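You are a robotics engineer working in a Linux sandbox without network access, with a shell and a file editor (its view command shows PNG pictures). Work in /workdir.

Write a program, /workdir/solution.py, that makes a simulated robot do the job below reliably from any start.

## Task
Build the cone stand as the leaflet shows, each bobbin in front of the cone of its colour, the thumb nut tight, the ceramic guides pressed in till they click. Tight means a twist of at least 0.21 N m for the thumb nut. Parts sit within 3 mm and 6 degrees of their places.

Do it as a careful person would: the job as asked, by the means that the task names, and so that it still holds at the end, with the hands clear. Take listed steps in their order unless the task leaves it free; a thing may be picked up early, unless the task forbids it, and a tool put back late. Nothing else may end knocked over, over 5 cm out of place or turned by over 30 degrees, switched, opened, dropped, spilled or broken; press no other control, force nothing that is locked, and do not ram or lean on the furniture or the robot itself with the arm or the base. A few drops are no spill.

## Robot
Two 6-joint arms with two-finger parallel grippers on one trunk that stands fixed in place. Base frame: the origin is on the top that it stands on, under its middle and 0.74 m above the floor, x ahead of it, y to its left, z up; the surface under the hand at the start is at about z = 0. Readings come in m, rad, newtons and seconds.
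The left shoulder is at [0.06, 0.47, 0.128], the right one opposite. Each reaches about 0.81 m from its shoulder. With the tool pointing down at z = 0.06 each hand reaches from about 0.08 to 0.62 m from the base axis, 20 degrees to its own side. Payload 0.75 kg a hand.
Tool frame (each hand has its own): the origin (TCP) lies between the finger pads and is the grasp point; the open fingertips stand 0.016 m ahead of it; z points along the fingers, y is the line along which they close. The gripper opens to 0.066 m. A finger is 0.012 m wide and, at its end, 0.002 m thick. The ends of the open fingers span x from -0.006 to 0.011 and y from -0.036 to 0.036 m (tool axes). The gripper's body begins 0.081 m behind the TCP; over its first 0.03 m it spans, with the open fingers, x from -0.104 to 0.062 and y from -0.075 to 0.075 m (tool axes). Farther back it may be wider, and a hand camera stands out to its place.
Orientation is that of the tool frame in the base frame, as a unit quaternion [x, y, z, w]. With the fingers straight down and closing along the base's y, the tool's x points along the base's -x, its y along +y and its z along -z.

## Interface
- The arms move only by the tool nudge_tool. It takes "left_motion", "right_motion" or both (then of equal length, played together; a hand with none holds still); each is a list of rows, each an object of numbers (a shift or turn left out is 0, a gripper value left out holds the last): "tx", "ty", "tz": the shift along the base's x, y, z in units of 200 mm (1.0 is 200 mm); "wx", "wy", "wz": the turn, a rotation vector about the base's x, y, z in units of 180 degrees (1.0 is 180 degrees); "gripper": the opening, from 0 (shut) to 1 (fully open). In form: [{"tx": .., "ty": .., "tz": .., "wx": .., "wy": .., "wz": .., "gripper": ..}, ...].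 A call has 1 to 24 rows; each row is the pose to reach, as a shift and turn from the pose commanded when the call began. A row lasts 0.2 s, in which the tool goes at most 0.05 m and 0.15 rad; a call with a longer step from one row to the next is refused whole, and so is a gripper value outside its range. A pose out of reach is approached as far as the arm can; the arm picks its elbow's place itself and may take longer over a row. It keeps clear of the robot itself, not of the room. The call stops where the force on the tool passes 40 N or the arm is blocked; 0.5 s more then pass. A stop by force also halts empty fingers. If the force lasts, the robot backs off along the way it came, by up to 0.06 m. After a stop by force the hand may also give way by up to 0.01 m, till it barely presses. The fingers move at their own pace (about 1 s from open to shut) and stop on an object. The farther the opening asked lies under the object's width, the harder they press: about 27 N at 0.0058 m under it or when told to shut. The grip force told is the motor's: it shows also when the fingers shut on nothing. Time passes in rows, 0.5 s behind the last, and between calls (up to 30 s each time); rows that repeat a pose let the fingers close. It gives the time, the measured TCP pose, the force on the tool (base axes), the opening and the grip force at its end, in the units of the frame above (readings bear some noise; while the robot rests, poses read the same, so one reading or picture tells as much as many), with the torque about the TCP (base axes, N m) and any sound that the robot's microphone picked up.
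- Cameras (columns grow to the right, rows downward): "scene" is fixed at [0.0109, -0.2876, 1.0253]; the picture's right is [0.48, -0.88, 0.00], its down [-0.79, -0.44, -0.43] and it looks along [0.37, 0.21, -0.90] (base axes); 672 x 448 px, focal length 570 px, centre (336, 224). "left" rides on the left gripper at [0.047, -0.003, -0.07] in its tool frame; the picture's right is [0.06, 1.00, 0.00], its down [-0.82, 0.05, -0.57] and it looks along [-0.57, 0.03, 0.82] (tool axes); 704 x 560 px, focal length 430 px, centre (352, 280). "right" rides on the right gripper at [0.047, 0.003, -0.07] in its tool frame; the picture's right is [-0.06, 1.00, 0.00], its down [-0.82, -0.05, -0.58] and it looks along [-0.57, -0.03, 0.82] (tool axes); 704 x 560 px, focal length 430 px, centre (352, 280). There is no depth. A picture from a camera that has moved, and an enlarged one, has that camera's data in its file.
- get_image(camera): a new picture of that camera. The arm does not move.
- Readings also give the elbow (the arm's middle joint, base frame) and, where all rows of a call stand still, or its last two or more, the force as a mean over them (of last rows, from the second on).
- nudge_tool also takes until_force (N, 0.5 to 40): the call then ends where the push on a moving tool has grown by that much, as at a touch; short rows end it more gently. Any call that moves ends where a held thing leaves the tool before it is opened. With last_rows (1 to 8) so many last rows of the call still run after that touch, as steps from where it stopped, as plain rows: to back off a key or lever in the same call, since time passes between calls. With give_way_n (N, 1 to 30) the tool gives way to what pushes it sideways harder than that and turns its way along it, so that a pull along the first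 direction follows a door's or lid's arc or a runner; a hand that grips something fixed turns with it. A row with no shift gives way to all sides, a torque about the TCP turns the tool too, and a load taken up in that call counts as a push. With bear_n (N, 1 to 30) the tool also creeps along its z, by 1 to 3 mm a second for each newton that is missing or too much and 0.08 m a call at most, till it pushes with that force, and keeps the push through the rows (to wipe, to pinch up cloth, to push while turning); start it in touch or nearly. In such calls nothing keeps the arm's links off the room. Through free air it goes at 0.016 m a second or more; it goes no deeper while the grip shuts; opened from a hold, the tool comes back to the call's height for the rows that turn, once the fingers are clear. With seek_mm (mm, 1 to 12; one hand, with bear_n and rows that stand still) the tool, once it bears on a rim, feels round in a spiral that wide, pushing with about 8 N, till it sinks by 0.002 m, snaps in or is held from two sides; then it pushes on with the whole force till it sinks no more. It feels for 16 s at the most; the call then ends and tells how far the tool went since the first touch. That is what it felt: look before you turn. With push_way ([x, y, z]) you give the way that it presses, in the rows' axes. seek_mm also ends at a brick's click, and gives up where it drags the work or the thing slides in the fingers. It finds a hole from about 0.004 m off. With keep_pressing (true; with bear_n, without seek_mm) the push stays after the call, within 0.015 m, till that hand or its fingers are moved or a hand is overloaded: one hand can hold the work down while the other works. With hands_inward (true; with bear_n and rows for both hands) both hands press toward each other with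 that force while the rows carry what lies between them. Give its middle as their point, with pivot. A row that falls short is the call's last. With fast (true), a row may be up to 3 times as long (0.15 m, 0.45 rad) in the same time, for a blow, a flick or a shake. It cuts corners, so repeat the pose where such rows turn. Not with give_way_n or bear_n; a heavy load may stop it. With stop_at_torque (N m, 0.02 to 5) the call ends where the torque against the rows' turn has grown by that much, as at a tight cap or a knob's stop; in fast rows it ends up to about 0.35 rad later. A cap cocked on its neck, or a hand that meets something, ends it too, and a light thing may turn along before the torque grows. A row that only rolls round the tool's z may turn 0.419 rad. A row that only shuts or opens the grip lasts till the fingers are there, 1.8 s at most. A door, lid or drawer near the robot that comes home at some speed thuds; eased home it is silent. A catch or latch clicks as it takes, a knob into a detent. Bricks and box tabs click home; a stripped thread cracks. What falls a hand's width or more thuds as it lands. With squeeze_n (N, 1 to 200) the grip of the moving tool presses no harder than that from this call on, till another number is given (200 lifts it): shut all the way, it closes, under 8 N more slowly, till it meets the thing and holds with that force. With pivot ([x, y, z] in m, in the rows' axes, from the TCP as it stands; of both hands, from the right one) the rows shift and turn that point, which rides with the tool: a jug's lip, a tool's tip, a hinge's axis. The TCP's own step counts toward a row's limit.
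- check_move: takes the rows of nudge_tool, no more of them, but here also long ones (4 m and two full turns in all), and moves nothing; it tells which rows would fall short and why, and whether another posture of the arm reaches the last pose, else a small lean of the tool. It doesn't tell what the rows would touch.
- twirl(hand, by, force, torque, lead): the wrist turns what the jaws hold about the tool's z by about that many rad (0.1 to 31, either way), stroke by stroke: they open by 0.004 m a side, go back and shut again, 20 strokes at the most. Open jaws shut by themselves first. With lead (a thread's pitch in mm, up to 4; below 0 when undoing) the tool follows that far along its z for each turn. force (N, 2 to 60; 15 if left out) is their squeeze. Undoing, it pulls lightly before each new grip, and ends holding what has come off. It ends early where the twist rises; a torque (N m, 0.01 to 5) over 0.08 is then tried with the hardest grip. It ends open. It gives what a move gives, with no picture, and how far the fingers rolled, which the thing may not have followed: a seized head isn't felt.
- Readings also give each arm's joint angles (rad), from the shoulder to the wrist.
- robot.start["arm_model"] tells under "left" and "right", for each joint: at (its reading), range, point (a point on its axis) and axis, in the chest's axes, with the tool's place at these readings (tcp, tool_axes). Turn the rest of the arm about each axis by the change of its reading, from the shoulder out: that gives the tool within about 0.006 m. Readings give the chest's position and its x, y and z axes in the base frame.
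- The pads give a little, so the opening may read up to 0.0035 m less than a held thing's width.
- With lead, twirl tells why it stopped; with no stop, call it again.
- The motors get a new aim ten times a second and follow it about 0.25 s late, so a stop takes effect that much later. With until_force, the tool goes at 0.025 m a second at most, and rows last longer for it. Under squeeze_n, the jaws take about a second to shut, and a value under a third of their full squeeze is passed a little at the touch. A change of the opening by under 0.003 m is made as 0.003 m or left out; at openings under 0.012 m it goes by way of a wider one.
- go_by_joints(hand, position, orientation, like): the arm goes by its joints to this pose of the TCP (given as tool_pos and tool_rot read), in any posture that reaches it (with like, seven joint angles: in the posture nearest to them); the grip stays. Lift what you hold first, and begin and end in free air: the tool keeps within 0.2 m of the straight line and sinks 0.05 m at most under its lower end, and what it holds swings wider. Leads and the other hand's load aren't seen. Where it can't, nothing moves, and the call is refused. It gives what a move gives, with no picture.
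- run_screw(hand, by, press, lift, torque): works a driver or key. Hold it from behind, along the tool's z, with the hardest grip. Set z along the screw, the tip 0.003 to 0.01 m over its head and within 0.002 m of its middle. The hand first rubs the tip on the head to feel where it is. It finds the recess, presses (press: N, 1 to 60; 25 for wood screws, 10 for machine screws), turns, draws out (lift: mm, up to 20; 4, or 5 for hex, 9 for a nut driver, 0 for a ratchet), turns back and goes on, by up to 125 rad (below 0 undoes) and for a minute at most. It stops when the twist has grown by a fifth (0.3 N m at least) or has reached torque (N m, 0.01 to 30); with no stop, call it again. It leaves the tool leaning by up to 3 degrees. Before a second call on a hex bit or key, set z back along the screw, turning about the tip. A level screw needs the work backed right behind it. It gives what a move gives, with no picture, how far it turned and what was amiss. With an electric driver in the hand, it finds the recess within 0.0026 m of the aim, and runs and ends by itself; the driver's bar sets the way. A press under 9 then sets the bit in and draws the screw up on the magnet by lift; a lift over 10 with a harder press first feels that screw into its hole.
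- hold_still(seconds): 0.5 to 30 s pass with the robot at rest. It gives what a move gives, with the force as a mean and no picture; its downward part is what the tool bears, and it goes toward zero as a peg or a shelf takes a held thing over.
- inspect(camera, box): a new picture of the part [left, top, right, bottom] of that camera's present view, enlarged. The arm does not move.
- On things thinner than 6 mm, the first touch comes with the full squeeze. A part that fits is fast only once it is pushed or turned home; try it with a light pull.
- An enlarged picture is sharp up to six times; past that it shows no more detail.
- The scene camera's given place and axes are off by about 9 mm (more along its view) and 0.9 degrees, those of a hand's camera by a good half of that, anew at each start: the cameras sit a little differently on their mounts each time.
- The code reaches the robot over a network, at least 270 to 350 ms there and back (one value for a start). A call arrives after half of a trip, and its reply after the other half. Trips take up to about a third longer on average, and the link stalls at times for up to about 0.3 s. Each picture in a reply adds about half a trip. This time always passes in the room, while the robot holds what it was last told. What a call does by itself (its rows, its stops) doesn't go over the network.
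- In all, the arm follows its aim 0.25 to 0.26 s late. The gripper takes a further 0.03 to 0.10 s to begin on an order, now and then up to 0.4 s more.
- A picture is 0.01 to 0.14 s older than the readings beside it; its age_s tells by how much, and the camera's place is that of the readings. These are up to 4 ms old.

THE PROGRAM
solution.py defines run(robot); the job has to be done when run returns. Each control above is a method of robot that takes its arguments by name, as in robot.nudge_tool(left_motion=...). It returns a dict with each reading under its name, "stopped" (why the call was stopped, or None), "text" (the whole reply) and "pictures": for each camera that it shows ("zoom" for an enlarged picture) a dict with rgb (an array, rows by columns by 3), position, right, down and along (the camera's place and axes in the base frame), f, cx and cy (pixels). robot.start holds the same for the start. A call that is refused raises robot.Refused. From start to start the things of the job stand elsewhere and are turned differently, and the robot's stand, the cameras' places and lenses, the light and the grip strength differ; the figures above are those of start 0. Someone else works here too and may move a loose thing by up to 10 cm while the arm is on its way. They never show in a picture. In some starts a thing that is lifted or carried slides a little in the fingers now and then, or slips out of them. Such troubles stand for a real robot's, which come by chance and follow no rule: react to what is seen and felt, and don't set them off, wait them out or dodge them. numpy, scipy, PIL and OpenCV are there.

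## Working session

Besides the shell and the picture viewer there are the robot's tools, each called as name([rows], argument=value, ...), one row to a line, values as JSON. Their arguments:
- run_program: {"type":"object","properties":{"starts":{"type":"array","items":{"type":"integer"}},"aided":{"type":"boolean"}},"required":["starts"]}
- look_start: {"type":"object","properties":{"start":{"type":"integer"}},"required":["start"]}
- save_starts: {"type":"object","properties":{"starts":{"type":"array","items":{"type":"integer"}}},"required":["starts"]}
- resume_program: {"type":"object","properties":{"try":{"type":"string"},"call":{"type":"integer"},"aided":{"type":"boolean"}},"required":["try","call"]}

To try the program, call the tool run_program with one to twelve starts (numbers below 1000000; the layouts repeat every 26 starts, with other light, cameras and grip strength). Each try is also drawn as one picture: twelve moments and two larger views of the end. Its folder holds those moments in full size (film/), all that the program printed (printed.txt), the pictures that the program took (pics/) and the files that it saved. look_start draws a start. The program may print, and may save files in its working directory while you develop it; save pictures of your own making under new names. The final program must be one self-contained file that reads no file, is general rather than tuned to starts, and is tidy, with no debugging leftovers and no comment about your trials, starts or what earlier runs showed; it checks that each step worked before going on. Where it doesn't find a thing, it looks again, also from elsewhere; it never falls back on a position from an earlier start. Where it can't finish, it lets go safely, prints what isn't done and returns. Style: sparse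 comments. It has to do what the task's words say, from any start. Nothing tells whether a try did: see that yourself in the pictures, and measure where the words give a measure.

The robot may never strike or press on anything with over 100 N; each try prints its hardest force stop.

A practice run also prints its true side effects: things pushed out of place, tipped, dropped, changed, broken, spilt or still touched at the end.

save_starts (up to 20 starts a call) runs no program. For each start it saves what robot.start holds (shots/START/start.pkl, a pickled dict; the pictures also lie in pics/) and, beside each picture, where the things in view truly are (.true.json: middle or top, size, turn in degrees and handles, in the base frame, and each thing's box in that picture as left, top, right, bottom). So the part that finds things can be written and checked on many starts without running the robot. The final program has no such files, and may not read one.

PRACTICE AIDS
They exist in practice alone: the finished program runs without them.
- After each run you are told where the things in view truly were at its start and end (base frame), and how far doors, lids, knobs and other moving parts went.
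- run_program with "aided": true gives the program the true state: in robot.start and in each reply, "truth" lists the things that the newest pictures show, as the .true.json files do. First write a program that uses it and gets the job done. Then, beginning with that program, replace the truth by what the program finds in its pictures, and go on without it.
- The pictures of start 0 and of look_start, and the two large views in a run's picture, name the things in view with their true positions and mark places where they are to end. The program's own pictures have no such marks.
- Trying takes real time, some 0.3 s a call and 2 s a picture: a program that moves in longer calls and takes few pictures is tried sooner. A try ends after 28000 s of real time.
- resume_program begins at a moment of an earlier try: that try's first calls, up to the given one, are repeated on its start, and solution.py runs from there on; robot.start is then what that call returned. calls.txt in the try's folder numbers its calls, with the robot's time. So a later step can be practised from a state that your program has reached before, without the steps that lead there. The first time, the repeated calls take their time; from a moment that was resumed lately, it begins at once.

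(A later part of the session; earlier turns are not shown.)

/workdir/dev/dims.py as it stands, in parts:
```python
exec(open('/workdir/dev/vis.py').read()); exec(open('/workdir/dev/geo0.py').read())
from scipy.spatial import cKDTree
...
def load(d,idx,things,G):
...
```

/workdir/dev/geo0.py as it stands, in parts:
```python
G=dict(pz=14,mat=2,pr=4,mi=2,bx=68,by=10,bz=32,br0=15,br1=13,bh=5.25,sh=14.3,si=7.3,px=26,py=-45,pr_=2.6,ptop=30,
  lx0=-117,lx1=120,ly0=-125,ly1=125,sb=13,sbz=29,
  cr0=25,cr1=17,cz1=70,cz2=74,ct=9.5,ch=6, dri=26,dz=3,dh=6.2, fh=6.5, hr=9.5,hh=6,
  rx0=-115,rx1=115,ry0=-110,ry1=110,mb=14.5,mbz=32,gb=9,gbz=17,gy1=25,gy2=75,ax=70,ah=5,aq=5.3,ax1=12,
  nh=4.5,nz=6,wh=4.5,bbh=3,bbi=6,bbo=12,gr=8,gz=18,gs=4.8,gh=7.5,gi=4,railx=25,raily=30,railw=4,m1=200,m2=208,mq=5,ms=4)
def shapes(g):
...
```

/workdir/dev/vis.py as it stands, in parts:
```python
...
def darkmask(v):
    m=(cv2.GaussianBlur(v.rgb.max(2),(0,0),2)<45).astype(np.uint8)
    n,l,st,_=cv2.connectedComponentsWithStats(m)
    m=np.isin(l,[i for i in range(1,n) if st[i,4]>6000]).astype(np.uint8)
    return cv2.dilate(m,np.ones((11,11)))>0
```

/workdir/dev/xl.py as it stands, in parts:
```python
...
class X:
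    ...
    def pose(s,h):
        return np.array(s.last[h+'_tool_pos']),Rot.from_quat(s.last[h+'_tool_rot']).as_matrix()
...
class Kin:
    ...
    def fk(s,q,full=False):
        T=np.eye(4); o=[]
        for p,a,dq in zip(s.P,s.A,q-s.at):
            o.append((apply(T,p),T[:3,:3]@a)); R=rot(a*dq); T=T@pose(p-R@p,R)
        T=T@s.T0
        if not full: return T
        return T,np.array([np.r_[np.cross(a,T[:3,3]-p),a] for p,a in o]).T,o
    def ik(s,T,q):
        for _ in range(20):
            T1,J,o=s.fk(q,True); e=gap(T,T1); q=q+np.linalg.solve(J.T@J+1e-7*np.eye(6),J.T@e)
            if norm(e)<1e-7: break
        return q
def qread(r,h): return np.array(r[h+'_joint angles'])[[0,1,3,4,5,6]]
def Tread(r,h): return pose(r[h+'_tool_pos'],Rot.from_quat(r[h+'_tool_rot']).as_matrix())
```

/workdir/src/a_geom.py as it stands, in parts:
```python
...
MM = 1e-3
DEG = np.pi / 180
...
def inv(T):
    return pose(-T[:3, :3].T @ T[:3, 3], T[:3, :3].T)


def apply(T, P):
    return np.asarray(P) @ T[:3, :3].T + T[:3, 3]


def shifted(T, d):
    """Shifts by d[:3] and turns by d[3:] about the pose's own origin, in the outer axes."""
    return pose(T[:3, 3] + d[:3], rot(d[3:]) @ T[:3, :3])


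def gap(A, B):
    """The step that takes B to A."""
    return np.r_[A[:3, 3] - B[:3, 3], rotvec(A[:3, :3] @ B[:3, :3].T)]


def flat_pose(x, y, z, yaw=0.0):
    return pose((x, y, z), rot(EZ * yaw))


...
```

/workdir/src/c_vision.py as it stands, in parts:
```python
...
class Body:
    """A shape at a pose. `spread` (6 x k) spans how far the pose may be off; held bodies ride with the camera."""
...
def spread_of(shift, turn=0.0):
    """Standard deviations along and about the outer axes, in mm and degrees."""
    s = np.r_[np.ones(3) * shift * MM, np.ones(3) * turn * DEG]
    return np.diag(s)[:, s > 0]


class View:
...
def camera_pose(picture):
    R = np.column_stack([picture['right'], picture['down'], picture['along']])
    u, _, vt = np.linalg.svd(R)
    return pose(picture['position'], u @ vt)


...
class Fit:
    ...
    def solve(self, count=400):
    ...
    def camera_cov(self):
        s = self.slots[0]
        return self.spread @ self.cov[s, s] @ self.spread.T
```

run_program(starts=[0,26,52])

```text
start 0: the program ran to its end; ended at 268 s after 198 calls; force stops 0; side effects: none; picture: runs/006_start0/film.png
truly, at the start (base frame, m): cone stand base middle [0.331, -0.147, 0.021], turned 31.0 degrees; square mast middle [0.448, -0.493, 0.121], turned -92.0 degrees; spindle middle [0.331, 0.044, 0.062], turned 81.0 degrees; cone dish middle [0.358, 0.217, 0.015], turned 81.0 degrees; felt pad middle [0.261, 0.127, 0.02], turned 81.0 degrees; cone holder middle [0.26, 0.252, 0.027], turned 110.0 degrees; brown thread cone middle [0.428, 0.115, 0.05], turned 81.0 degrees; large brown bobbin middle [0.391, -0.52, 0.015], turned 176.0 degrees; spindle middle [0.411, 0.031, 0.062], turned 81.0 degrees; cone dish middle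 [0.344, 0.128, 0.015], turned 81.0 degrees; felt pad middle [0.25, 0.05, 0.02], turned 81.0 degrees; cone holder middle [0.275, 0.192, 0.027], turned 81.0 degrees; blue thread cone middle [0.442, 0.204, 0.05], turned 81.0 degrees; large blue bobbin middle [0.375, -0.45, 0.015], turned 88.0 degrees; guide arm middle [0.301, -0.418, 0.022], turned -92.0 degrees; thick washer middle [0.446, -0.418, 0.019], turned 88.0 degrees
truly, at the end (base frame, m): cone stand base middle [0.331, -0.147, 0.021], turned 31.0 degrees; square mast middle [0.448, -0.493, 0.121], turned -92.0 degrees; spindle middle [0.331, 0.044, 0.062], turned 81.0 degrees; cone dish middle [0.358, 0.217, 0.015], turned 81.0 degrees; felt pad middle [0.261, 0.127, 0.02], turned 81.0 degrees; cone holder middle [0.26, 0.252, 0.027], turned 110.0 degrees; brown thread cone middle [0.428, 0.115, 0.05], turned 81.0 degrees; large brown bobbin middle [0.391, -0.52, 0.015], turned 176.0 degrees; spindle middle [0.411, 0.031, 0.062], turned 81.0 degrees; cone dish middle [0.344, 0.128, 0.015], turned 81.0 degrees; felt pad middle [0.25, 0.05, 0.02], turned 81.0 degrees; cone holder middle [0.275, 0.192, 0.027], turned 81.0 degrees; blue thread cone middle [0.442, 0.204, 0.05], turned 81.0 degrees; large blue bobbin middle [0.375, -0.45, 0.015], turned 88.0 degrees; guide arm middle [0.301, -0.418, 0.022], turned -92.0 degrees; thick washer middle [0.446, -0.418, 0.019], turned 88.0 degrees

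start 26: the program ran to its end; ended at 262 s after 198 calls; force stops 0; side effects: none; picture: runs/006_start26/film.png
truly, at the start (base frame, m): cone stand base middle [0.331, -0.147, 0.021], turned 31.0 degrees; square mast middle [0.448, -0.493, 0.121], turned -92.0 degrees; spindle middle [0.331, 0.044, 0.062], turned 81.0 degrees; cone dish middle [0.358, 0.217, 0.015], turned 81.0 degrees; felt pad middle [0.261, 0.127, 0.02], turned 81.0 degrees; cone holder middle [0.26, 0.252, 0.027], turned 110.0 degrees; brown thread cone middle [0.428, 0.115, 0.05], turned 81.0 degrees; large brown bobbin middle [0.391, -0.52, 0.015], turned 176.0 degrees; spindle middle [0.411, 0.032, 0.062], turned 81.0 degrees; cone dish middle [0.344, 0.128, 0.015], turned 81.0 degrees; felt pad middle [0.25, 0.05, 0.02], turned 81.0 degrees; cone holder middle [0.275, 0.192, 0.027], turned 81.0 degrees; blue thread cone middle [0.442, 0.204, 0.05], turned 81.0 degrees; large blue bobbin middle [0.375, -0.45, 0.015], turned 88.0 degrees; guide arm middle [0.301, -0.417, 0.022], turned -92.0 degrees; thick washer middle [0.446, -0.418, 0.019], turned 88.0 degrees
truly, at the end (base frame, m): cone stand base middle [0.331, -0.147, 0.021], turned 31.0 degrees; square mast middle [0.448, -0.493, 0.121], turned -92.0 degrees; spindle middle [0.331, 0.044, 0.062], turned 81.0 degrees; cone dish middle [0.358, 0.217, 0.015], turned 81.0 degrees; felt pad middle [0.261, 0.127, 0.02], turned 81.0 degrees; brown thread cone middle [0.428, 0.115, 0.05], turned 81.0 degrees; large brown bobbin middle [0.391, -0.52, 0.015], turned 176.0 degrees; spindle middle [0.411, 0.032, 0.062], turned 81.0 degrees; cone dish middle [0.344, 0.128, 0.015], turned 81.0 degrees; felt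 pad middle [0.25, 0.05, 0.02], turned 81.0 degrees; cone holder middle [0.275, 0.192, 0.027], turned 81.0 degrees; blue thread cone middle [0.442, 0.204, 0.05], turned 81.0 degrees; large blue bobbin middle [0.375, -0.45, 0.015], turned 88.0 degrees; guide arm middle [0.301, -0.417, 0.022], turned -92.0 degrees; thick washer middle [0.446, -0.418, 0.019], turned 88.0 degrees; thumb nut middle [0.449, -0.348, 0.018], turned 88.0 degrees

start 52: the program ran to its end; ended at 270 s after 198 calls; force stops 0; side effects: none; picture: runs/006_start52/film.png
truly, at the start (base frame, m): cone stand base middle [0.331, -0.147, 0.021], turned 31.0 degrees; square mast middle [0.448, -0.493, 0.121], turned -92.0 degrees; spindle middle [0.331, 0.044, 0.062], turned 81.0 degrees; cone dish middle [0.358, 0.217, 0.015], turned 81.0 degrees; felt pad middle [0.261, 0.127, 0.02], turned 81.0 degrees; cone holder middle [0.26, 0.252, 0.027], turned 110.0 degrees; brown thread cone middle [0.428, 0.115, 0.05], turned 81.0 degrees; large brown bobbin middle [0.391, -0.52, 0.015], turned 176.0 degrees; spindle middle [0.411, 0.032, 0.062], turned 81.0 degrees; cone dish middle [0.344, 0.128, 0.015], turned 81.0 degrees; felt pad middle [0.25, 0.05, 0.02], turned 81.0 degrees; cone holder middle [0.275, 0.192, 0.027], turned 81.0 degrees; blue thread cone middle [0.442, 0.204, 0.05], turned 81.0 degrees; large blue bobbin middle [0.375, -0.45, 0.015], turned 88.0 degrees; guide arm middle [0.301, -0.417, 0.022], turned -92.0 degrees; thick washer middle [0.446, -0.418, 0.019], turned 88.0 degrees
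truly, at the end (base frame, m): cone stand base middle [0.331, -0.147, 0.021], turned 31.0 degrees; square mast middle [0.448, -0.493, 0.121], turned -92.0 degrees; spindle middle [0.331, 0.044, 0.062], turned 81.0 degrees; cone dish middle [0.358, 0.217, 0.015], turned 81.0 degrees; felt pad middle [0.261, 0.127, 0.02], turned 81.0 degrees; cone holder middle [0.26, 0.252, 0.027], turned 110.0 degrees; brown thread cone middle [0.428, 0.115, 0.05], turned 81.0 degrees; large brown bobbin middle [0.391, -0.52, 0.015], turned 176.0 degrees; spindle middle [0.411, 0.032, 0.062], turned 81.0 degrees; cone dish middle [0.344, 0.128, 0.015], turned 81.0 degrees; felt pad middle [0.25, 0.05, 0.02], turned 81.0 degrees; cone holder middle [0.275, 0.192, 0.027], turned 81.0 degrees; blue thread cone middle [0.442, 0.204, 0.05], turned 81.0 degrees; large blue bobbin middle [0.375, -0.45, 0.015], turned 88.0 degrees; guide arm middle [0.301, -0.417, 0.022], turned -92.0 degrees; thick washer middle [0.446, -0.418, 0.019], turned 88.0 degrees
```

```bash
cd /workdir; ls -l --time-style=full-iso runs/006_start*/{solution.py,data.pkl} | awk '{print $7,$9}'; python3 -c "import matplotlib" ; cat > dev/plot.py <<'E'
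import cv2,numpy as np
COL=[(0,0,220),(0,150,0),(220,0,0),(0,150,200),(180,0,180),(150,150,0),(80,80,80)]
def plot(series,title='',W=460,H=300,dots=False):
    im=np.full((H,W,3),255,np.uint8)
    X=np.concatenate([s[0] for s in series]); Y=np.concatenate([s[1] for s in series])
    x0,x1,y0,y1=X.min(),X.max()+1e-9,Y.min(),Y.max()+1e-9
    f=lambda x,y:(int(40+(x-x0)/(x1-x0)*(W-50)),int(H-20-(y-y0)/(y1-y0)*(H-40)))
    for y in np.linspace(y0,y1,5): cv2.line(im,f(x0,y),f(x1,y),(225,225,225)); cv2.putText(im,f'{y:.3g}',(0,f(x0,y)[1]),0,.35,0)
    for x in np.linspace(x0,x1,5): cv2.putText(im,f'{x:.3g}',(f(x,y0)[0]-15,H-5),0,.35,0)
    if y0<0<y1: cv2.line(im,f(x0,0),f(x1,0),(150,150,150))
    for s,c in zip(series,COL*9):
        p=[f(x,y) for x,y in zip(*s)]
        for a in p: cv2.circle(im,a,2,c,-1)
        if not dots:
            for a,b in zip(p,p[1:]): cv2.line(im,a,b,c,1,cv2.LINE_AA)
    cv2.putText(im,title,(45,14),0,.45,0); return im
def grid(ims,nc=3,name='/workdir/v/a.png'):
    while len(ims)%nc: ims.append(ims[0]*0+255)
    cv2.imwrite(name,np.vstack([np.hstack(ims[i:i+nc]) for i in range(0,len(ims),nc)]))
E
cat > dev/t2.py <<'E'
import sys; sys.path.insert(0,'/workdir/dev')
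from xl import *; from plot import *
S=[[] for _ in range(6)]
for s in (0,26,52):
    d=pickle.load(open(f'runs/006_start{s}/data.pkl','rb')); h='right'; K=Kin(d['model'][h])
    i=[k for k,l in enumerate(d['log']) if l[0]=='stair']; L=d['log'][i[0]-2:i[-1]+9]
    qc=np.array([K.ik(pose(*c[h]),qread(r,h)) for t,r,c in L]); qm=np.array([K.ik(Tread(r,h),qread(r,h)) for t,r,c in L])
    for j in range(6): S[j].append((1e3*(qc[:,j]-qc[0,j]),1e3*(qm[:,j]-qc[0,j])))
    print(np.round(1e3*(qc-qm)[-9:].T,1)[[0,1,2]]); print([r['t'] for t,r,c in L[:6]])
grid([plot(S[j],f'joint {j} mrad') for j in range(6)])
E
python3 dev/t2.py
```

```text
13:48:09.316959782 runs/006_start0/data.pkl
13:44:07.307879488 runs/006_start0/solution.py
13:48:03.352959782 runs/006_start26/data.pkl
13:44:08.894608550 runs/006_start26/solution.py
13:48:12.796959782 runs/006_start52/data.pkl
13:44:07.105882878 runs/006_start52/solution.py
[[  5.6   5.4   4.5   4.2   3.9   3.7   3.5   3.5   3.4]
 [ 16.6  15.7  15.4  14.9  14.3  15.5  13.3  13.2  12.9]
 [-14.8 -12.9 -11.3 -10.3  -9.6 -11.3  -9.   -9.2  -9.1]]
[13.3, 15.1, 16.2, 17.2, 18.9, 19.9]
[[ 4.4  4.1  4.   3.3  3.2  3.2  3.   2.9  2.9]
 [11.8 10.2 10.   9.4  9.2  9.2  8.9  8.6  6.7]
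 [-7.5 -5.1 -4.5 -3.4 -3.  -3.  -2.7 -2.6 -0.1]]
[12.6, 14.4, 15.4, 16.5, 18.0, 19.0]
[[  3.1   2.6   2.3   2.    1.3   1.    1.6   1.3   1.2]
 [ 14.7  14.3  13.7  13.7  13.   12.9  13.   12.5  12.3]
 [-10.9 -10.5 -10.   -9.9  -9.4  -9.3  -9.4  -8.4  -7.8]]
[13.1, 15.0, 16.0, 17.0, 18.6, 19.7]Traceback (most recent call last):
  File "<string>", line 1, in <module>
    import matplotlib
ModuleNotFoundError: No module named 'matplotlib'
```

View /workdir/v/a.png

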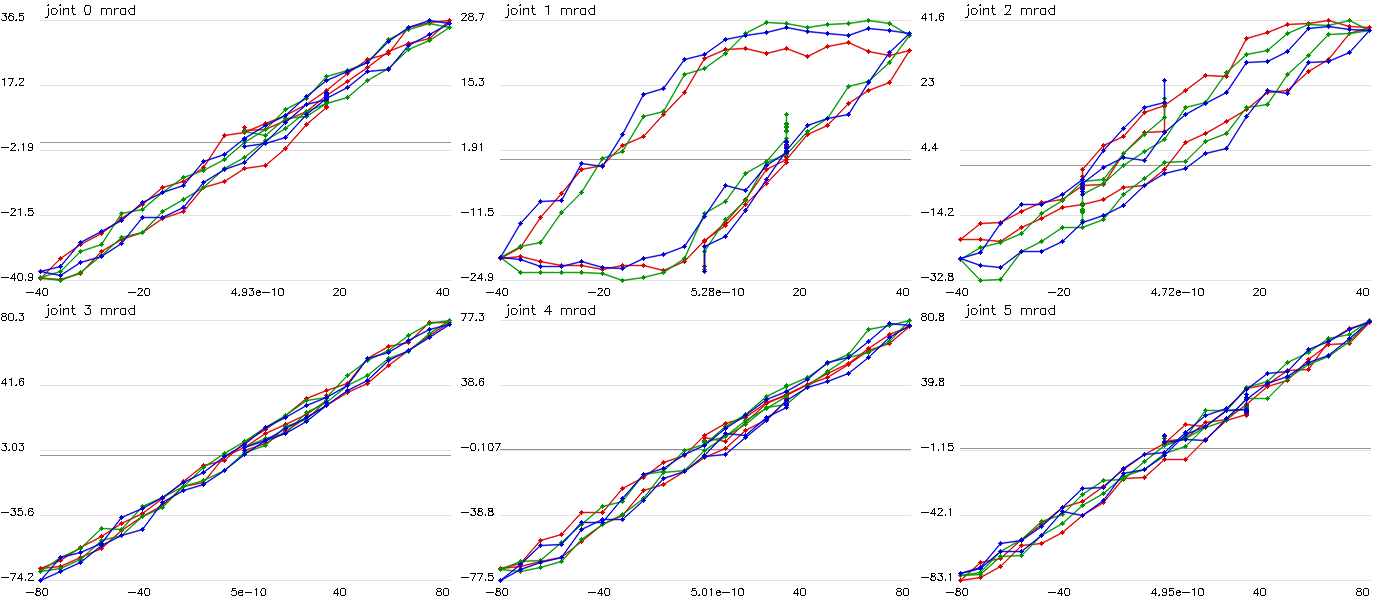

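```bash
cd /workdir; cat > dev/t2.py <<'E'
import sys; sys.path.insert(0,'/workdir/dev')
from xl import *; from plot import *
np.set_printoptions(linewidth=200,suppress=True)
d=pickle.load(open(f'runs/006_start26/data.pkl','rb')); h='right'; K=Kin(d['model'][h])
i=[k for k,l in enumerate(d['log']) if l[0]=='stair']; L=d['log'][i[0]+14:i[-1]+9]
for t,r,c in L[::1][:12]+L[-12:]:
    qc=K.ik(pose(*c[h]),qread(r,h)); qm=K.ik(Tread(r,h),qread(r,h))
    print(r['t'],np.round(1e3*(qc-qread(r,h)),1),np.round(1e3*(qm-qread(r,h)),1),np.round((np.array(r[h+'_tool_pos'])-c[h][0])*1e3,1),r[h+'_ft_force'],r['left_tool_pos'])
E
python3 dev/t2.py
python3 - <<'E'
import re
s=open('/workdir/dev/geo0.py').read()
s=s.replace('pz=14,mat=2,pr=4,mi=2','pz=14.1,mat=1,pr=4.6,mi=1.4').replace('lx0=-117,lx1=120,ly0=-125,ly1=125,sb=13,sbz=29','lx0=-125,lx1=115,ly0=-125,ly1=125,sb=13.5,sbz=31').replace('cr1=17,cz1=70,cz2=74','cr1=18.5,cz1=70,cz2=73').replace('dz=3,dh=6.2, fh=6.5, hr=9.5,hh=6','dz=4,dh=5.6, fh=5.7, hr=9.5,hh=5.5')
s=s.replace('ry0=-110,ry1=110,mb=14.5,mbz=32,gb=9,gbz=17,gy1=25,gy2=75,ax=70,ah=5,aq=5.3','ry0=-120,ry1=120,mb=16.6,mbz=39,gb=9,gbz=18,gy1=25,gy2=80,ax=68,ah=5.3,aq=5.7').replace('nh=4.5,nz=6','nh=4.3,nz=7').replace('gr=8,gz=18','gr=8,gz=16.2').replace('m1=200,m2=208','m1=201,m2=209')
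open('/workdir/dev/geo0.py','w').write(s)
E
cat > dev/t3.py <<'E'
exec(open('/workdir/dev/dims.py').read()); sys.path.insert(0,'/workdir/dev')
from xl import Kin,qread,Tread
np.set_printoptions(linewidth=200,suppress=True)
S=shapes(G)
L=flat_pose(0,0,0,-9*DEG); L[:3,3]=np.array([.331,.044,0])-apply(L,[-.005,-.09,0])
R=flat_pose(0,0,0,-2*DEG); R[:3,3]=np.array([.448,-.493,0])-apply(R,[.075,-.07,0])
th={'L':[['ltray',L]]+[[k,L@flat_pose(x*MM,y*MM,z*MM)] for k,x,y,z in [('spindle',-5,-90,9),('spindle',75,-90,9),('cone',80,-5,9),('cone',80,85,9),('dish',-5,-5,9),('dish',-5,85,9),('felt',-87,-96,17),('felt',-87,-18,17),('holder',-83,48,9)]],
'R':[['rtray',R],['mast',R@flat_pose(.075,-.07,.009)],['washer',R@flat_pose(.07,.005,.017)],['nut',R@flat_pose(.07,.075,.009)],['bobbin',R@flat_pose(0,-.03,.009)],['arm',R@flat_pose(-.075,0,.017,-90*DEG)]],
'B':[['base',flat_pose(.331,-.147,0,31*DEG)]]}
out={}
for s in (0,26,52):
    d=pickle.load(open(f'runs/006_start{s}/data.pkl','rb')); rec=[]; n=0
    for p in d['pics']:
        if p['tag'] not in('cal','stair'): continue
        h=p['cam']; K=Kin(d['model'][h])
        if p['tag']=='cal': n+=1
        a='L' if h=='left' else 'B' if n<=10 else 'R'
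        v=View(p); v.blocked=darkmask(v); T0=v.T.copy()
        F=Fit(v,[Body(S[k],T) for k,T in th[a]],spread_of(10,3)).solve(); g=gap(v.T,T0)
        rec.append(dict(h=h,a=a,tag=p['tag'],Tread=T0,T=v.T.copy(),cov=F.camera_cov(),score=F.score,read=p['read'],A=th[a][0][1]))
        if s==26: print(a,p['tag'],round(F.score,2),np.round(g[:3]/MM,1),np.round(g[3:]/DEG,2),np.round(np.sqrt(np.diag(F.camera_cov()))[:3]/MM,1),qread(p['read'],h))
    out[s]=dict(rec=rec,model=d['model'],log=d['log'])
pickle.dump(out,open('v/cal.pkl','wb'))
E
python3 dev/t3.py
```

```text
31.8 [-0.7 -8.3 -1.7 -6.7 -3.7 -0.6] [ 0.7 -1.2  0.5  0.5 -0.7  1.7] [-2.1  0.4 -3.4] [3.3, 4.4, 0.9] [0.2504, 0.2513, 0.2546]
32.9 [ -2.7 -12.3   0.3  -2.7  -4.7  -6.6] [ 0.9 -0.3 -1.5 -0.5  1.3 -0.5] [-1.7  0.8 -4.2] [3.2, 5.0, 0.9] [0.2503, 0.2513, 0.2547]
33.9 [ -1.7 -14.3   3.3  -8.7  -5.7  -0.6] [-0.5  1.9 -0.2 -0.4  1.9 -0.6] [-1.7  1.2 -5.4] [3.6, 6.1, 2.1] [0.2503, 0.2514, 0.2547]
34.9 [  0.3 -18.3   1.3  -7.7  -4.7  -5.6] [ 2.1 -0.4  1.   0.1  0.2  2. ] [-2.   1.1 -7. ] [3.8, 6.0, 0.8] [0.2503, 0.2514, 0.2548]
36.4 [  1.3 -17.3  -1.7  -8.7  -3.7   2.4] [ 1.2  0.4 -1.5 -0.3  1.9  1. ] [-1.6  0.6 -7.1] [3.4, 6.8, 0.4] [0.2503, 0.2515, 0.2548]
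37.6 [  0.3 -19.3   1.3  -8.7  -4.7  -1.6] [ 0.3 -0.6  2.  -0.8 -1.3  0.3] [-1.3  0.8 -7.7] [5.1, 6.2, 0.1] [0.2503, 0.2513, 0.255]
38.6 [  1.3 -22.3   3.3  -9.7  -7.7   2.4] [ 0.2 -0.7  0.5 -1.  -0.1  2.2] [-1.   0.8 -7.8] [4.7, 5.7, 0.5] [0.2503, 0.2513, 0.255]
39.6 [  1.3 -19.3   2.3  -8.7  -3.7   2.4] [ 0.9 -1.4  1.1 -0.  -0.6 -1.6] [-1.   1.2 -6.9] [4.5, 6.5, 1.5] [0.2502, 0.2513, 0.2551]
41.1 [ -0.7 -21.3   4.3  -6.7  -9.7  -5.6] [ 0.8 -0.5  1.4 -1.5 -0.3 -1.7] [-1.5  0.7 -7.5] [4.1, 5.7, 1.2] [0.2502, 0.2514, 0.2552]
42.2 [ -1.7 -18.3  -0.7  -7.7  -0.7  -4.6] [-0.4 -0.7 -0.2 -0.9  0.4 -1.9] [-1.2  1.4 -7.3] [5.0, 6.7, 1.6] [0.2502, 0.2514, 0.2552]
43.2 [ -0.7 -18.3   2.3  -9.7  -6.7   1.4] [-0.4  1.8 -0.3 -0.3 -0.3 -0.2] [-1.4  1.3 -7.4] [3.8, 6.2, 1.8] [0.2502, 0.2514, 0.2552]
44.2 [ -2.7 -17.3  -0.7  -3.7  -4.7  -1.6] [ 0.3 -0.1  1.1 -0.1 -1.3  0.4] [-1.7  0.9 -7.6] [4.7, 6.2, 1.3] [0.2502, 0.2514, 0.2553]
62.0 [ 4.3 12.7 -8.7  1.3  1.3  7.4] [ 0.9  0.  -0.8 -1.   1.   0.5] [ 0.  -3.   2.7] [-4.1, -6.1, -2.8] [0.2503, 0.2513, 0.2563]
63.0 [ 3.3 10.7 -6.7 -0.7 -1.7  3.4] [-0.4 -0.3  1.1  0.2 -0.   0.8] [-0.6 -3.   2.1] [-4.5, -5.9, -2.0] [0.2503, 0.2513, 0.2563]
64.6 [ 4.3 11.7 -7.7  1.3 -0.7  1.4] [ 1.7 -0.8 -0.9 -1.5 -0.3  1.2] [-0.  -2.8  2.9] [-3.1, -6.1, -2.0] [0.2503, 0.2513, 0.2564]
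65.6 [ 4.3 10.7 -6.7 -0.7 -0.7  7.4] [-0.1 -1.1  0.8 -0.2 -1.1  0. ] [ 0.  -2.8  2.5] [-3.0, -5.6, -3.0] [0.2503, 0.2513, 0.2564]
67.4 [ 4.3 10.7 -4.7 -2.7 -2.7  7.4] [ 0.2  0.5  0.4 -0.8 -0.9  0.2] [-0.2 -2.4  2.6] [-2.4, -4.3, -0.9] [0.2503, 0.2514, 0.2565]
69.3 [ 4.3  8.7 -2.7 -2.7 -2.7  7.4] [ 0.4 -1.3  1.8 -0.8 -0.5  0.3] [-0.2 -2.3  2.7] [-2.6, -2.3, -1.1] [0.2503, 0.2514, 0.2565]
71.1 [ 4.3  8.7 -2.7 -2.7 -2.7  7.4] [ 1.  -0.8  0.7 -0.8  0.1  1. ] [-0.3 -2.   2.8] [-2.3, -2.8, -1.4] [0.2503, 0.2514, 0.2566]
72.9 [ 4.3  8.7 -2.7 -2.7 -4.7  7.4] [ 1.2 -0.5  0.3 -0.8 -1.9  1.2] [-0.3 -1.9  2.8] [-2.3, -2.6, -1.1] [0.2503, 0.2514, 0.2566]
74.7 [ 4.3  8.7 -0.7 -2.7 -4.7  7.4] [ 1.2 -0.5  2.3 -0.8 -1.9  1.2] [-0.3 -1.9  2.8] [-1.0, -2.7, -0.8] [0.2503, 0.2514, 0.2566]
76.5 [ 4.3  8.7 -0.7 -2.7 -4.7  7.4] [ 1.3 -0.2  2.  -0.8 -1.8  1.3] [-0.3 -1.8  2.8] [-1.6, -1.9, -0.4] [0.2503, 0.2515, 0.2567]
78.4 [ 4.3  6.7 -0.7 -2.7 -4.7  7.4] [ 1.5 -1.9  1.9 -0.8 -2.   1.4] [-0.3 -1.7  2.7] [-1.5, -2.4, 0.0] [0.2503, 0.2515, 0.2567]
80.2 [ 4.3  6.7 -0.7 -2.7 -4.7  7.4] [ 1.5 -0.  -0.6 -0.8  1.4  1.5] [-0.3 -1.7  2.7] [-2.5, -2.9, -0.8] [0.2502, 0.2515, 0.2567]
B stair 0.85 [ 8.5  0.3 -6. ] [-2.61 -0.65  2.84] [0.6 0.7 0.5] [0.934 0.141 1.58  0.014 1.433 0.588]
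B stair 0.83 [ 7.8  0.6 -6.8] [-2.71 -0.8   2.82] [0.6 0.7 0.4] [0.946 0.157 1.562 0.047 1.461 0.621]
B stair 0.84 [ 7.5  0.5 -7.5] [-2.59 -0.82  2.86] [0.6 0.7 0.4] [0.962 0.176 1.548 0.08  1.496 0.658]
B stair 0.81 [ 7.9  0.1 -7. ] [-2.61 -0.75  2.88] [0.6 0.7 0.4] [0.951 0.178 1.553 0.056 1.47  0.632]
B stair 0.84 [ 8.2  0.1 -6.4] [-2.6  -0.66  2.9 ] [0.6 0.6 0.4] [0.935 0.176 1.566 0.024 1.438 0.599]
B stair 0.86 [ 8.6  0.3 -5.9] [-2.67 -0.65  2.92] [0.6 0.7 0.4] [ 0.918  0.161  1.581 -0.007  1.405  0.559]
B stair 0.86 [ 8.8  0.4 -5.3] [-2.72 -0.63  2.86] [0.6 0.7 0.5] [ 0.906  0.143  1.6   -0.044  1.374  0.531]
B stair 0.87 [ 8.9  1.3 -4.7] [-2.97 -0.65  2.78] [0.6 0.7 0.5] [ 0.887  0.129  1.614 -0.068  1.346  0.497]
B stair 0.86 [ 8.8  0.7 -5.1] [-2.76 -0.69  2.87] [0.6 0.7 0.5] [ 0.899  0.126  1.614 -0.047  1.363  0.522]
B stair 0.86 [ 8.9 -0.1 -5.4] [-2.67 -0.67  2.89] [0.7 0.7 0.5] [ 0.913  0.126  1.593 -0.014  1.401  0.559]
B stair 0.84 [ 8.6  0.5 -6. ] [-2.66 -0.68  2.83] [0.6 0.7 0.5] [0.932 0.147 1.574 0.017 1.435 0.59 ]
B cal 0.83 [ 0.4  5.  -8.4] [-2.88 -1.41  1.81] [2.1 2.4 0.7] [0.895 0.246 1.025 0.106 2.021 0.56 ]
B cal 0.85 [ 6.2  5.3 -4.9] [-2.88 -0.58  2.67] [1.1 1.3 0.5] [ 0.852  0.087  1.47  -0.007  1.653 -0.593]
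B cal 0.84 [ 7.5  3.9 -5.1] [-2.76 -0.7   2.67] [1.1 1.4 0.7] [ 0.85  -0.033  1.595  0.026  1.581 -0.302]
B cal 0.86 [ 3.2 -4.4 -9. ] [-2.04 -1.47  2.05] [1.4 1.5 0.8] [ 1.094  0.257  1.101 -0.031  1.792  1.887]
B cal 0.84 [  2.8   2.1 -10.3] [-2.89 -1.46  2.09] [1.5 1.8 0.7] [0.962 0.169 1.218 0.086 1.822 1.051]
B cal 0.83 [ 6.9  0.8 -7.3] [-2.71 -0.93  2.55] [0.9 1.  0.6] [0.958 0.115 1.485 0.037 1.602 0.726]
B cal 0.84 [ 6.9 -3.5 -7.2] [-2.29 -1.45  2.36] [0.9 1.1 0.7] [ 1.173  0.11   1.466 -0.138  1.564  1.546]
B cal 0.85 [ 8.3 -3.6 -6.6] [-2.16 -1.82  2.43] [0.8 1.1 0.8] [ 1.326  0.038  1.58  -0.258  1.534  1.524]
B cal 0.85 [ 6.3  5.5 -4.4] [-3.01 -0.59  2.45] [1.5 1.6 0.8] [ 0.78  -0.035  1.484  0.031  1.688 -0.688]
B cal 0.84 [ 8.5 -3.8 -7.2] [-2.3  -1.89  2.62] [0.7 0.9 0.7] [ 1.281  0.028  1.641 -0.255  1.449  1.503]
R cal 0.76 [ 5.2 -6.6 -3.2] [-2.01 -0.36  1.45] [0.8 0.8 0.8] [ 0.789 -0.265  1.592 -0.162  1.827  1.552]
R cal 0.81 [ 6.1  3.7 -1. ] [-2.72  1.57  1.74] [1.  0.8 0.6] [ 0.01  -0.339  1.696  0.026  1.789 -0.859]
R cal 0.76 [ 4.2 -6.9 -3.4] [-1.98 -0.6   1.45] [0.8 0.8 0.9] [ 0.848 -0.222  1.56  -0.199  1.831  1.714]
R cal 0.79 [ 6.3 -5.1 -4. ] [-2.02  0.43  1.37] [0.9 0.8 0.6] [ 0.499 -0.297  1.511 -0.01   1.93   1.002]
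R cal 0.8 [ 7.2  0.6 -0.7] [-2.55  1.77  1.79] [0.6 0.5 0.5] [-0.082 -0.611  1.936  0.112  1.698 -0.592]
R cal 0.8 [ 6.9  0.7 -0.4] [-2.47  1.81  1.81] [0.7 0.6 0.6] [-0.127 -0.595  1.915  0.124  1.709 -0.703]
R cal 0.73 [ 4.9 -6.6 -3.3] [-1.99 -0.61  1.36] [0.9 0.8 1. ] [ 0.885 -0.236  1.539 -0.208  1.864  1.696]
R cal 0.77 [ 6.3 -0.6 -4.3] [-1.89  1.25  1.51] [0.7 0.6 0.2] [0.188 0.005 1.278 0.08  2.103 0.286]
R cal 0.82 [ 6.7  1.8 -2.2] [-2.34  1.42  1.37] [1.3 0.7 0.5] [ 0.183 -0.192  1.41  -0.012  2.053 -0.283]
R cal 0.79 [ 7.9 -2.2 -0.5] [-2.58  1.5   1.41] [0.6 0.5 0.6] [ 0.047 -0.82   1.977  0.075  1.751 -0.22 ]
L cal 0.81 [ 3.7 -2.4 -3.4] [-1.4   2.43 -1.29] [0.5 0.4 0.3] [ 0.717 -0.223  1.796  0.113  1.393 -0.501]
L cal 0.87 [ 5.4  5.5 -3.2] [-1.69  3.08 -1.91] [0.5 0.5 0.2] [0.846 0.433 0.848 0.096 2.089 0.349]
L cal 0.81 [ 4.7  6.4 -2.3] [-0.25  3.21 -1.35] [0.6 0.6 0.5] [ 1.234  0.031  1.422 -0.168  1.649  1.286]
L cal 0.85 [ 2.4  7.5 -1.8] [-1.63  2.58 -1.82] [0.5 0.5 0.2] [0.909 0.246 1.101 0.12  1.798 1.527]
L cal 0.81 [ 4.7  6.8 -2. ] [-0.46  3.27 -0.87] [0.4 0.4 0.4] [ 1.175  0.152  1.461 -0.18   1.532  1.484]
L cal 0.84 [ 4.4  1.4 -5.5] [-1.    3.14 -1.85] [0.6 0.5 0.2] [ 0.888  0.316  0.953 -0.072  2.03  -0.553]
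L cal 0.84 [ 4.9  1.5 -2.6] [-1.    3.07 -1.1 ] [0.5 0.4 0.3] [ 0.941 -0.072  1.67  -0.01   1.461  0.288]
L cal 0.85 [ 4.8  3.1 -4.9] [-1.2   3.36 -1.64] [0.4 0.4 0.2] [ 0.906  0.452  0.878 -0.04   2.07  -0.243]
L cal 0.86 [ 4.8  3.4 -4.4] [-1.44  3.27 -1.52] [0.4 0.4 0.2] [ 0.881  0.393  1.     0.009  1.988 -0.049]
L cal 0.82 [ 5.   5.3 -1.9] [-0.71  3.23 -1.08] [0.5 0.5 0.3] [ 1.103  0.035  1.538 -0.101  1.522  1.075]
```

```bash
cd /workdir; cat > dev/t4.py <<'E'
import sys; sys.path.insert(0,'/workdir/dev')
from xl import *
from scipy.optimize import least_squares
np.set_printoptions(linewidth=200,suppress=True,precision=2)
D=pickle.load(open('v/cal.pkl','rb'))
def grav(K,q):
    T,J,o=K.fk(q,True)
    ms=[(0.8,(o[1][0]+o[2][0])/2,1),(0.7,(o[2][0]+o[4][0])/2,2),(0.9,o[4][0]*.55+T[:3,3]*.45,4)]
    return np.array([sum(np.cross(c-p,[0,0,-9.81*m])@a for m,c,l in ms if l>=j) for j,(p,a) in enumerate(o)])
for s,d in D.items():
  for h in('right','left'):
    K=Kin(d['model'][h]); rec=[r for r in d['rec'] if r['h']==h]
    rec=[r for i,r in enumerate(rec) if r['tag']=='cal' or i%3==0]
    C=np.mean([inv(Tread(r['read'],h))@r['Tread'] for r in rec if r['tag']=='cal'],0); C=pose(C[:3,3],Rot.from_matrix(C[:3,:3]).as_matrix())
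    Q=[K.ik(r['Tread']@inv(C),qread(r['read'],h)) for r in rec]; Gs=[grav(K,q) for q in Q]
    if s==0: print(C,np.array(Gs).mean(0))
    for mode in (0,1):
        def res(x,raw=False):
            o=[]
            for r,q,g in zip(rec,Q,Gs):
                T=K.fk(q+x[:6]*DEG+mode*x[12:18]*DEG*g)@shifted(C,np.r_[x[6:9]*MM,x[9:12]*DEG])
                k=18+3*('BR'.find(r['a'])%2); A=shifted(r['A'],np.array([x[k]*MM,x[k+1]*MM,0,0,0,x[k+2]*DEG]))
                e=gap(A@inv(r['A'])@r['T'],T)
                if raw: o.append(np.r_[e[:3]/MM,e[3:]/DEG])
                else: o.append(np.linalg.solve(np.linalg.cholesky(r['cov']+np.diag([.2e-3]*3+[.05*DEG]*3)**2),e))
            if raw: return np.array(o)
            return np.r_[np.concatenate(o),x[:6]/2,x[6:9]/4,x[9:12]/.5,x[12:18]/1,x[18:]/np.array([.5,.5,.4]*2)]
        x=least_squares(res,np.zeros(24)).x
        print(s,h,mode,'chi',np.mean(res(x)**2).round(2),'rms',res(x,True).std(0),'q',x[:6],'cam',x[6:12],'c',x[12:18][[1,2,3,4]],'A',x[18:])
E
python3 dev/t4.py; python3 - <<'E'
import pickle,cv2,numpy as np
d=pickle.load(open('/workdir/runs/006_start26/data.pkl','rb'))
P=[p for p in d['pics'] if p['tag'].startswith('fing') or p['tag']=='side']
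ims=[(255*(p['rgb'][::-1,::-1,::-1]/255.)**.55).astype(np.uint8) for p in P[1:]]
cv2.imwrite('/workdir/v/a.png',np.vstack([np.hstack(ims[:2]),np.hstack(ims[2:])]))
print([p['read']['right_opening'] for p in P])
E
```

```text
[[-0.06 -0.82 -0.57  0.05]
 [ 1.   -0.05 -0.03  0.  ]
 [-0.   -0.58  0.82 -0.07]
 [ 0.    0.    0.    1.  ]] [ 0.    4.24  3.58  0.02 -0.01  0.  ]
0 right 0 chi 1.7 rms [1.36 1.18 1.21 0.2  0.22 0.09] q [ 0.79  0.83 -1.05 -2.42  1.49 -1.89] cam [-4.19  4.85 -0.07 -0.05  0.02 -0.18] c [ 0.  0. -0.  0.] A [-1.58  0.19 -0.26 -0.37 -1.79  0.08]
0 right 1 chi 1.25 rms [1.48 1.08 1.04 0.19 0.25 0.09] q [ 0.81  0.74 -3.92 -2.42  1.36 -1.86] cam [-4.41  4.88 -0.51 -0.01  0.1  -0.18] c [ 0.01  0.84 -0.6  -0.7 ] A [-1.78 -0.08 -0.25 -0.   -1.72  0.07]
[[ 0.06 -0.82 -0.57  0.05]
 [ 1.    0.05  0.03 -0.  ]
 [-0.   -0.57  0.82 -0.07]
 [ 0.    0.    0.    1.  ]] [ 0.    5.71  3.57  0.02 -0.04  0.  ]
0 left 0 chi 0.24 rms [0.28 0.16 0.19 0.02 0.04 0.03] q [-1.4   0.02 -0.23  2.86  0.94 -1.95] cam [-2.26  1.78  5.    0.03  0.52  0.1 ] c [ 0. -0. -0. -0.] A [-0.    0.   -0.   -0.16 -0.06  0.74]
0 left 1 chi 0.23 rms [0.28 0.15 0.19 0.03 0.04 0.03] q [-1.4   0.03 -0.37  2.86  0.96 -1.95] cam [-2.24  1.79  5.05  0.03  0.53  0.1 ] c [ 0.    0.03 -0.14  0.05] A [-0.   -0.    0.   -0.12 -0.11  0.74]
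26 right 0 chi 1.48 rms [1.53 1.53 1.26 0.25 0.25 0.09] q [ 0.67  0.78 -0.95 -2.33  1.42 -1.41] cam [-6.04 -0.43  5.4  -0.15  0.44 -0.09] c [-0.  0.  0. -0.] A [-1.06  0.46 -0.43 -0.   -1.34 -0.06]
26 right 1 chi 1.12 rms [1.69 1.36 1.14 0.24 0.29 0.08] q [ 0.71  0.58 -3.06 -2.34  1.29 -1.38] cam [-6.29 -0.45  4.95 -0.11  0.52 -0.09] c [ 0.02  0.64 -0.5  -0.43] A [-1.42  0.03 -0.41  0.07 -1.36 -0.07]
26 left 0 chi 0.2 rms [0.24 0.1  0.2  0.02 0.05 0.02] q [-1.2   0.08 -0.32  2.8   1.04 -1.72] cam [-3.8   1.34  5.46  0.29  0.28  0.09] c [ 0. -0.  0.  0.] A [ 0.    0.    0.    0.04 -0.22  0.49]
26 left 1 chi 0.19 rms [0.23 0.1  0.18 0.02 0.04 0.02] q [-1.2   0.12  0.32  2.8   1.03 -1.73] cam [-3.77  1.29  5.41  0.28  0.29  0.09] c [-0.01 -0.17 -0.03  0.18] A [ 0.   -0.   -0.   -0.02 -0.15  0.5 ]
52 right 0 chi 2.61 rms [1.4  1.96 2.16 0.34 0.29 0.09] q [ 0.78  0.66 -0.94 -2.38  1.45 -0.91] cam [-1.71  3.98  4.39 -0.14 -0.2  -0.11] c [ 0. -0. -0. -0.] A [-2.04 -0.18 -0.35 -1.35 -2.07  0.04]
52 right 1 chi 2.3 rms [1.42 1.93 1.98 0.35 0.3  0.08] q [ 0.78  0.78 -3.65 -2.37  1.33 -0.9 ] cam [-1.89  4.1   3.95 -0.09 -0.15 -0.11] c [-0.02  0.77 -0.57 -0.91] A [-1.91 -0.1  -0.36 -0.57 -1.89  0.03]
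52 left 0 chi 0.29 rms [0.33 0.22 0.3  0.03 0.07 0.02] q [-1.36 -0.01 -0.25  2.72  0.93 -1.39] cam [-6.33  4.85  3.    0.31 -0.06  0.03] c [ 0. -0. -0.  0.] A [ 0.   -0.    0.    0.03 -0.26  0.64]
52 left 1 chi 0.26 rms [0.3  0.22 0.26 0.03 0.06 0.02] q [-1.37 -0.05  0.27  2.72  0.97 -1.41] cam [-6.27  4.81  3.24  0.3  -0.05  0.03] c [ 0.   -0.14 -0.05  0.32] A [-0.    0.    0.   -0.1  -0.1   0.64]
[0.066, 0.033, 0.0, 0.066, 0.066]
```

View /workdir/v/a.png

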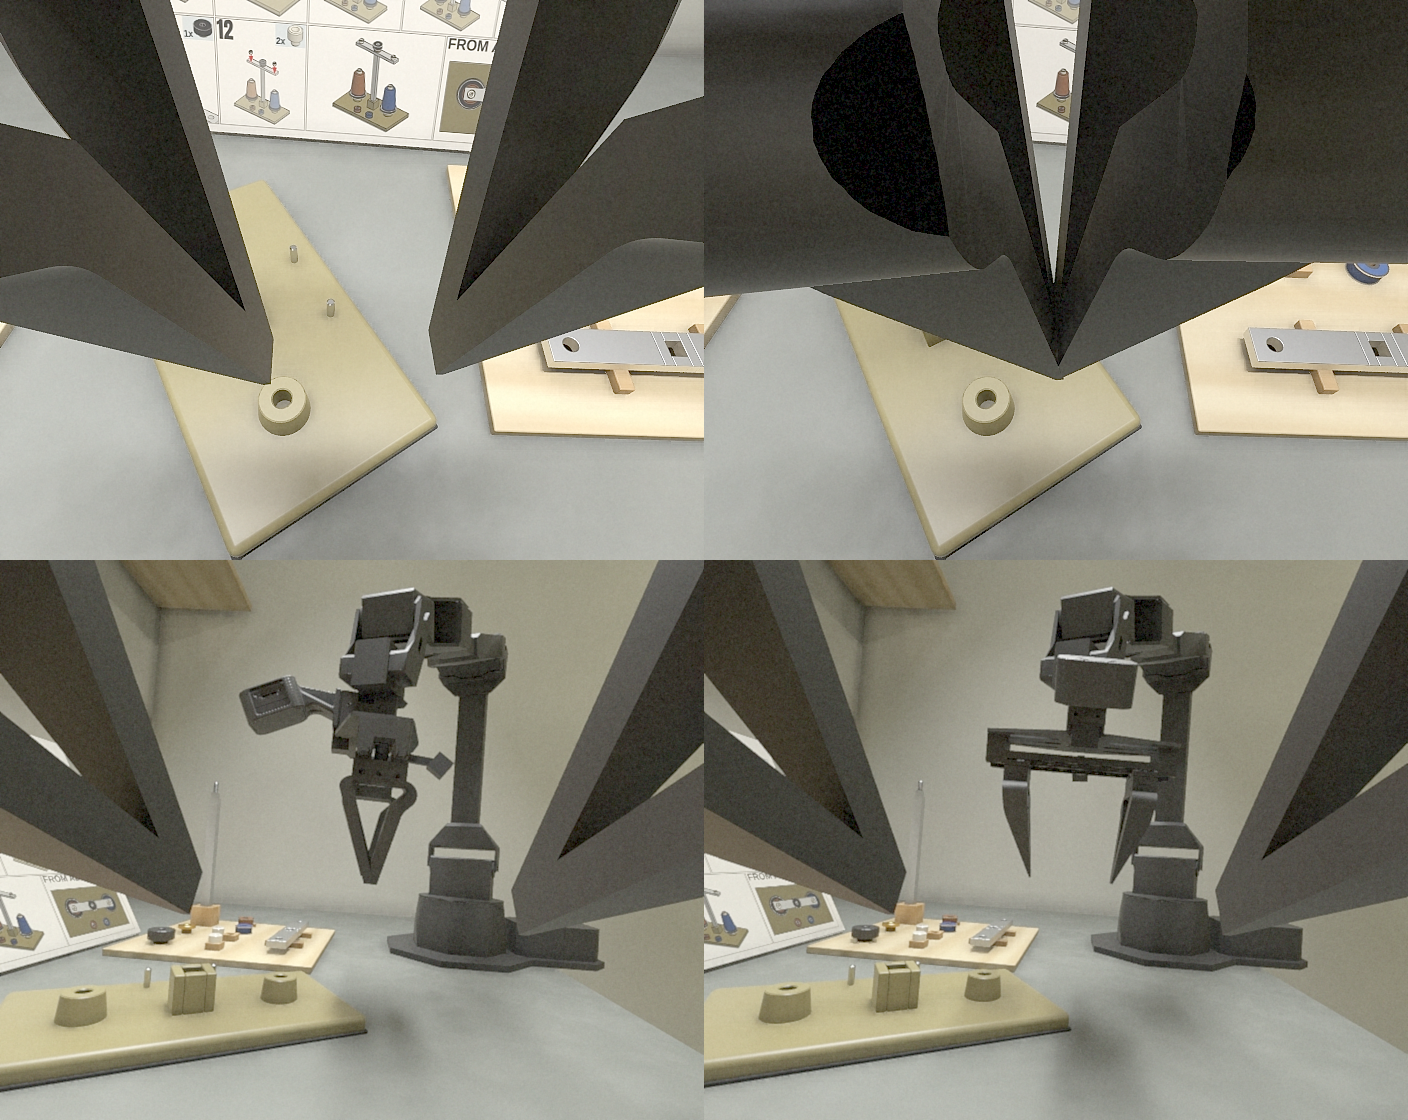

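```bash
cd /workdir
cat > dev/t5.py <<'E'
exec(open('/workdir/dev/dims.py').read()); sys.path.insert(0,'/workdir/dev')
from xl import Kin,qread,Tread
from scipy.optimize import least_squares
np.set_printoptions(linewidth=200,suppress=True,precision=2)
def corners(p):
    g=cv2.GaussianBlur(p['rgb'].max(2),(0,0),.7); m=(g<62).astype(np.uint8)
    n,l,st,_=cv2.connectedComponentsWithStats(m); out=[]
    for i in range(1,n):
        if st[i,4]>20000:
            c=max(cv2.findContours((l==i).astype(np.uint8),cv2.RETR_EXTERNAL,cv2.CHAIN_APPROX_NONE)[0],key=len)
            out.append(cv2.approxPolyDP(c,1.5,True)[:,0].tolist())
    return out
d=pickle.load(open('runs/006_start26/data.pkl','rb'))
for p in d['pics'][:3]: print(p['tag'],p['f'],corners(p))
print([ (pickle.load(open(f'shots/{s}/start.pkl','rb'))['pictures']['left']['f'],pickle.load(open(f'shots/{s}/start.pkl','rb'))['pictures']['right']['f']) for s in range(0,32,3)])
p=d['pics'][0]; print(inv(Tread(p['read'],'right'))@camera_pose(p))
E
python3 dev/t5.py
```

```text
fing1 430.0 [[[518, 172], [510, 217], [666, 559], [703, 559], [703, 358], [637, 293], [638, 291], [703, 329], [703, 201], [540, 173]], [[185, 191], [160, 195], [0, 240], [0, 368], [83, 310], [86, 310], [84, 315], [0, 412], [0, 559], [77, 558], [197, 234]]]
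fing0.5 430.0 [[[434, 176], [432, 225], [534, 558], [703, 559], [703, 518], [670, 468], [633, 422], [637, 420], [703, 436], [703, 239], [443, 176]], [[267, 186], [259, 186], [225, 197], [201, 207], [166, 217], [0, 274], [0, 463], [79, 440], [115, 400], [123, 394], [60, 485], [23, 559], [196, 559], [203, 525], [209, 511], [208, 504], [221, 457], [230, 412], [234, 406], [346, 415], [235, 407], [233, 405], [274, 232]]]
fing0 430.0 [[[0, 297], [0, 559], [327, 559], [329, 519], [338, 441], [338, 425], [341, 414], [350, 299], [354, 277], [376, 416], [343, 415], [375, 417], [377, 420], [388, 495], [387, 488], [392, 488], [398, 529], [394, 530], [394, 532], [399, 531], [403, 559], [703, 559], [703, 263], [598, 274], [573, 262], [486, 230], [482, 224], [481, 227], [478, 225], [480, 219], [478, 214], [464, 220], [458, 220], [351, 180], [345, 181], [339, 186], [120, 284], [97, 298]]]
[(430.0, 430.0), (430.0, 430.0), (430.0, 430.0), (430.0, 430.0), (430.0, 430.0), (430.0, 430.0), (430.0, 430.0), (430.0, 430.0), (430.0, 430.0), (430.0, 430.0), (430.0, 430.0)]
[[-0.06 -0.82 -0.57  0.05]
 [ 1.   -0.05 -0.04  0.  ]
 [ 0.   -0.58  0.82 -0.07]
 [ 0.    0.    0.    1.  ]]
```

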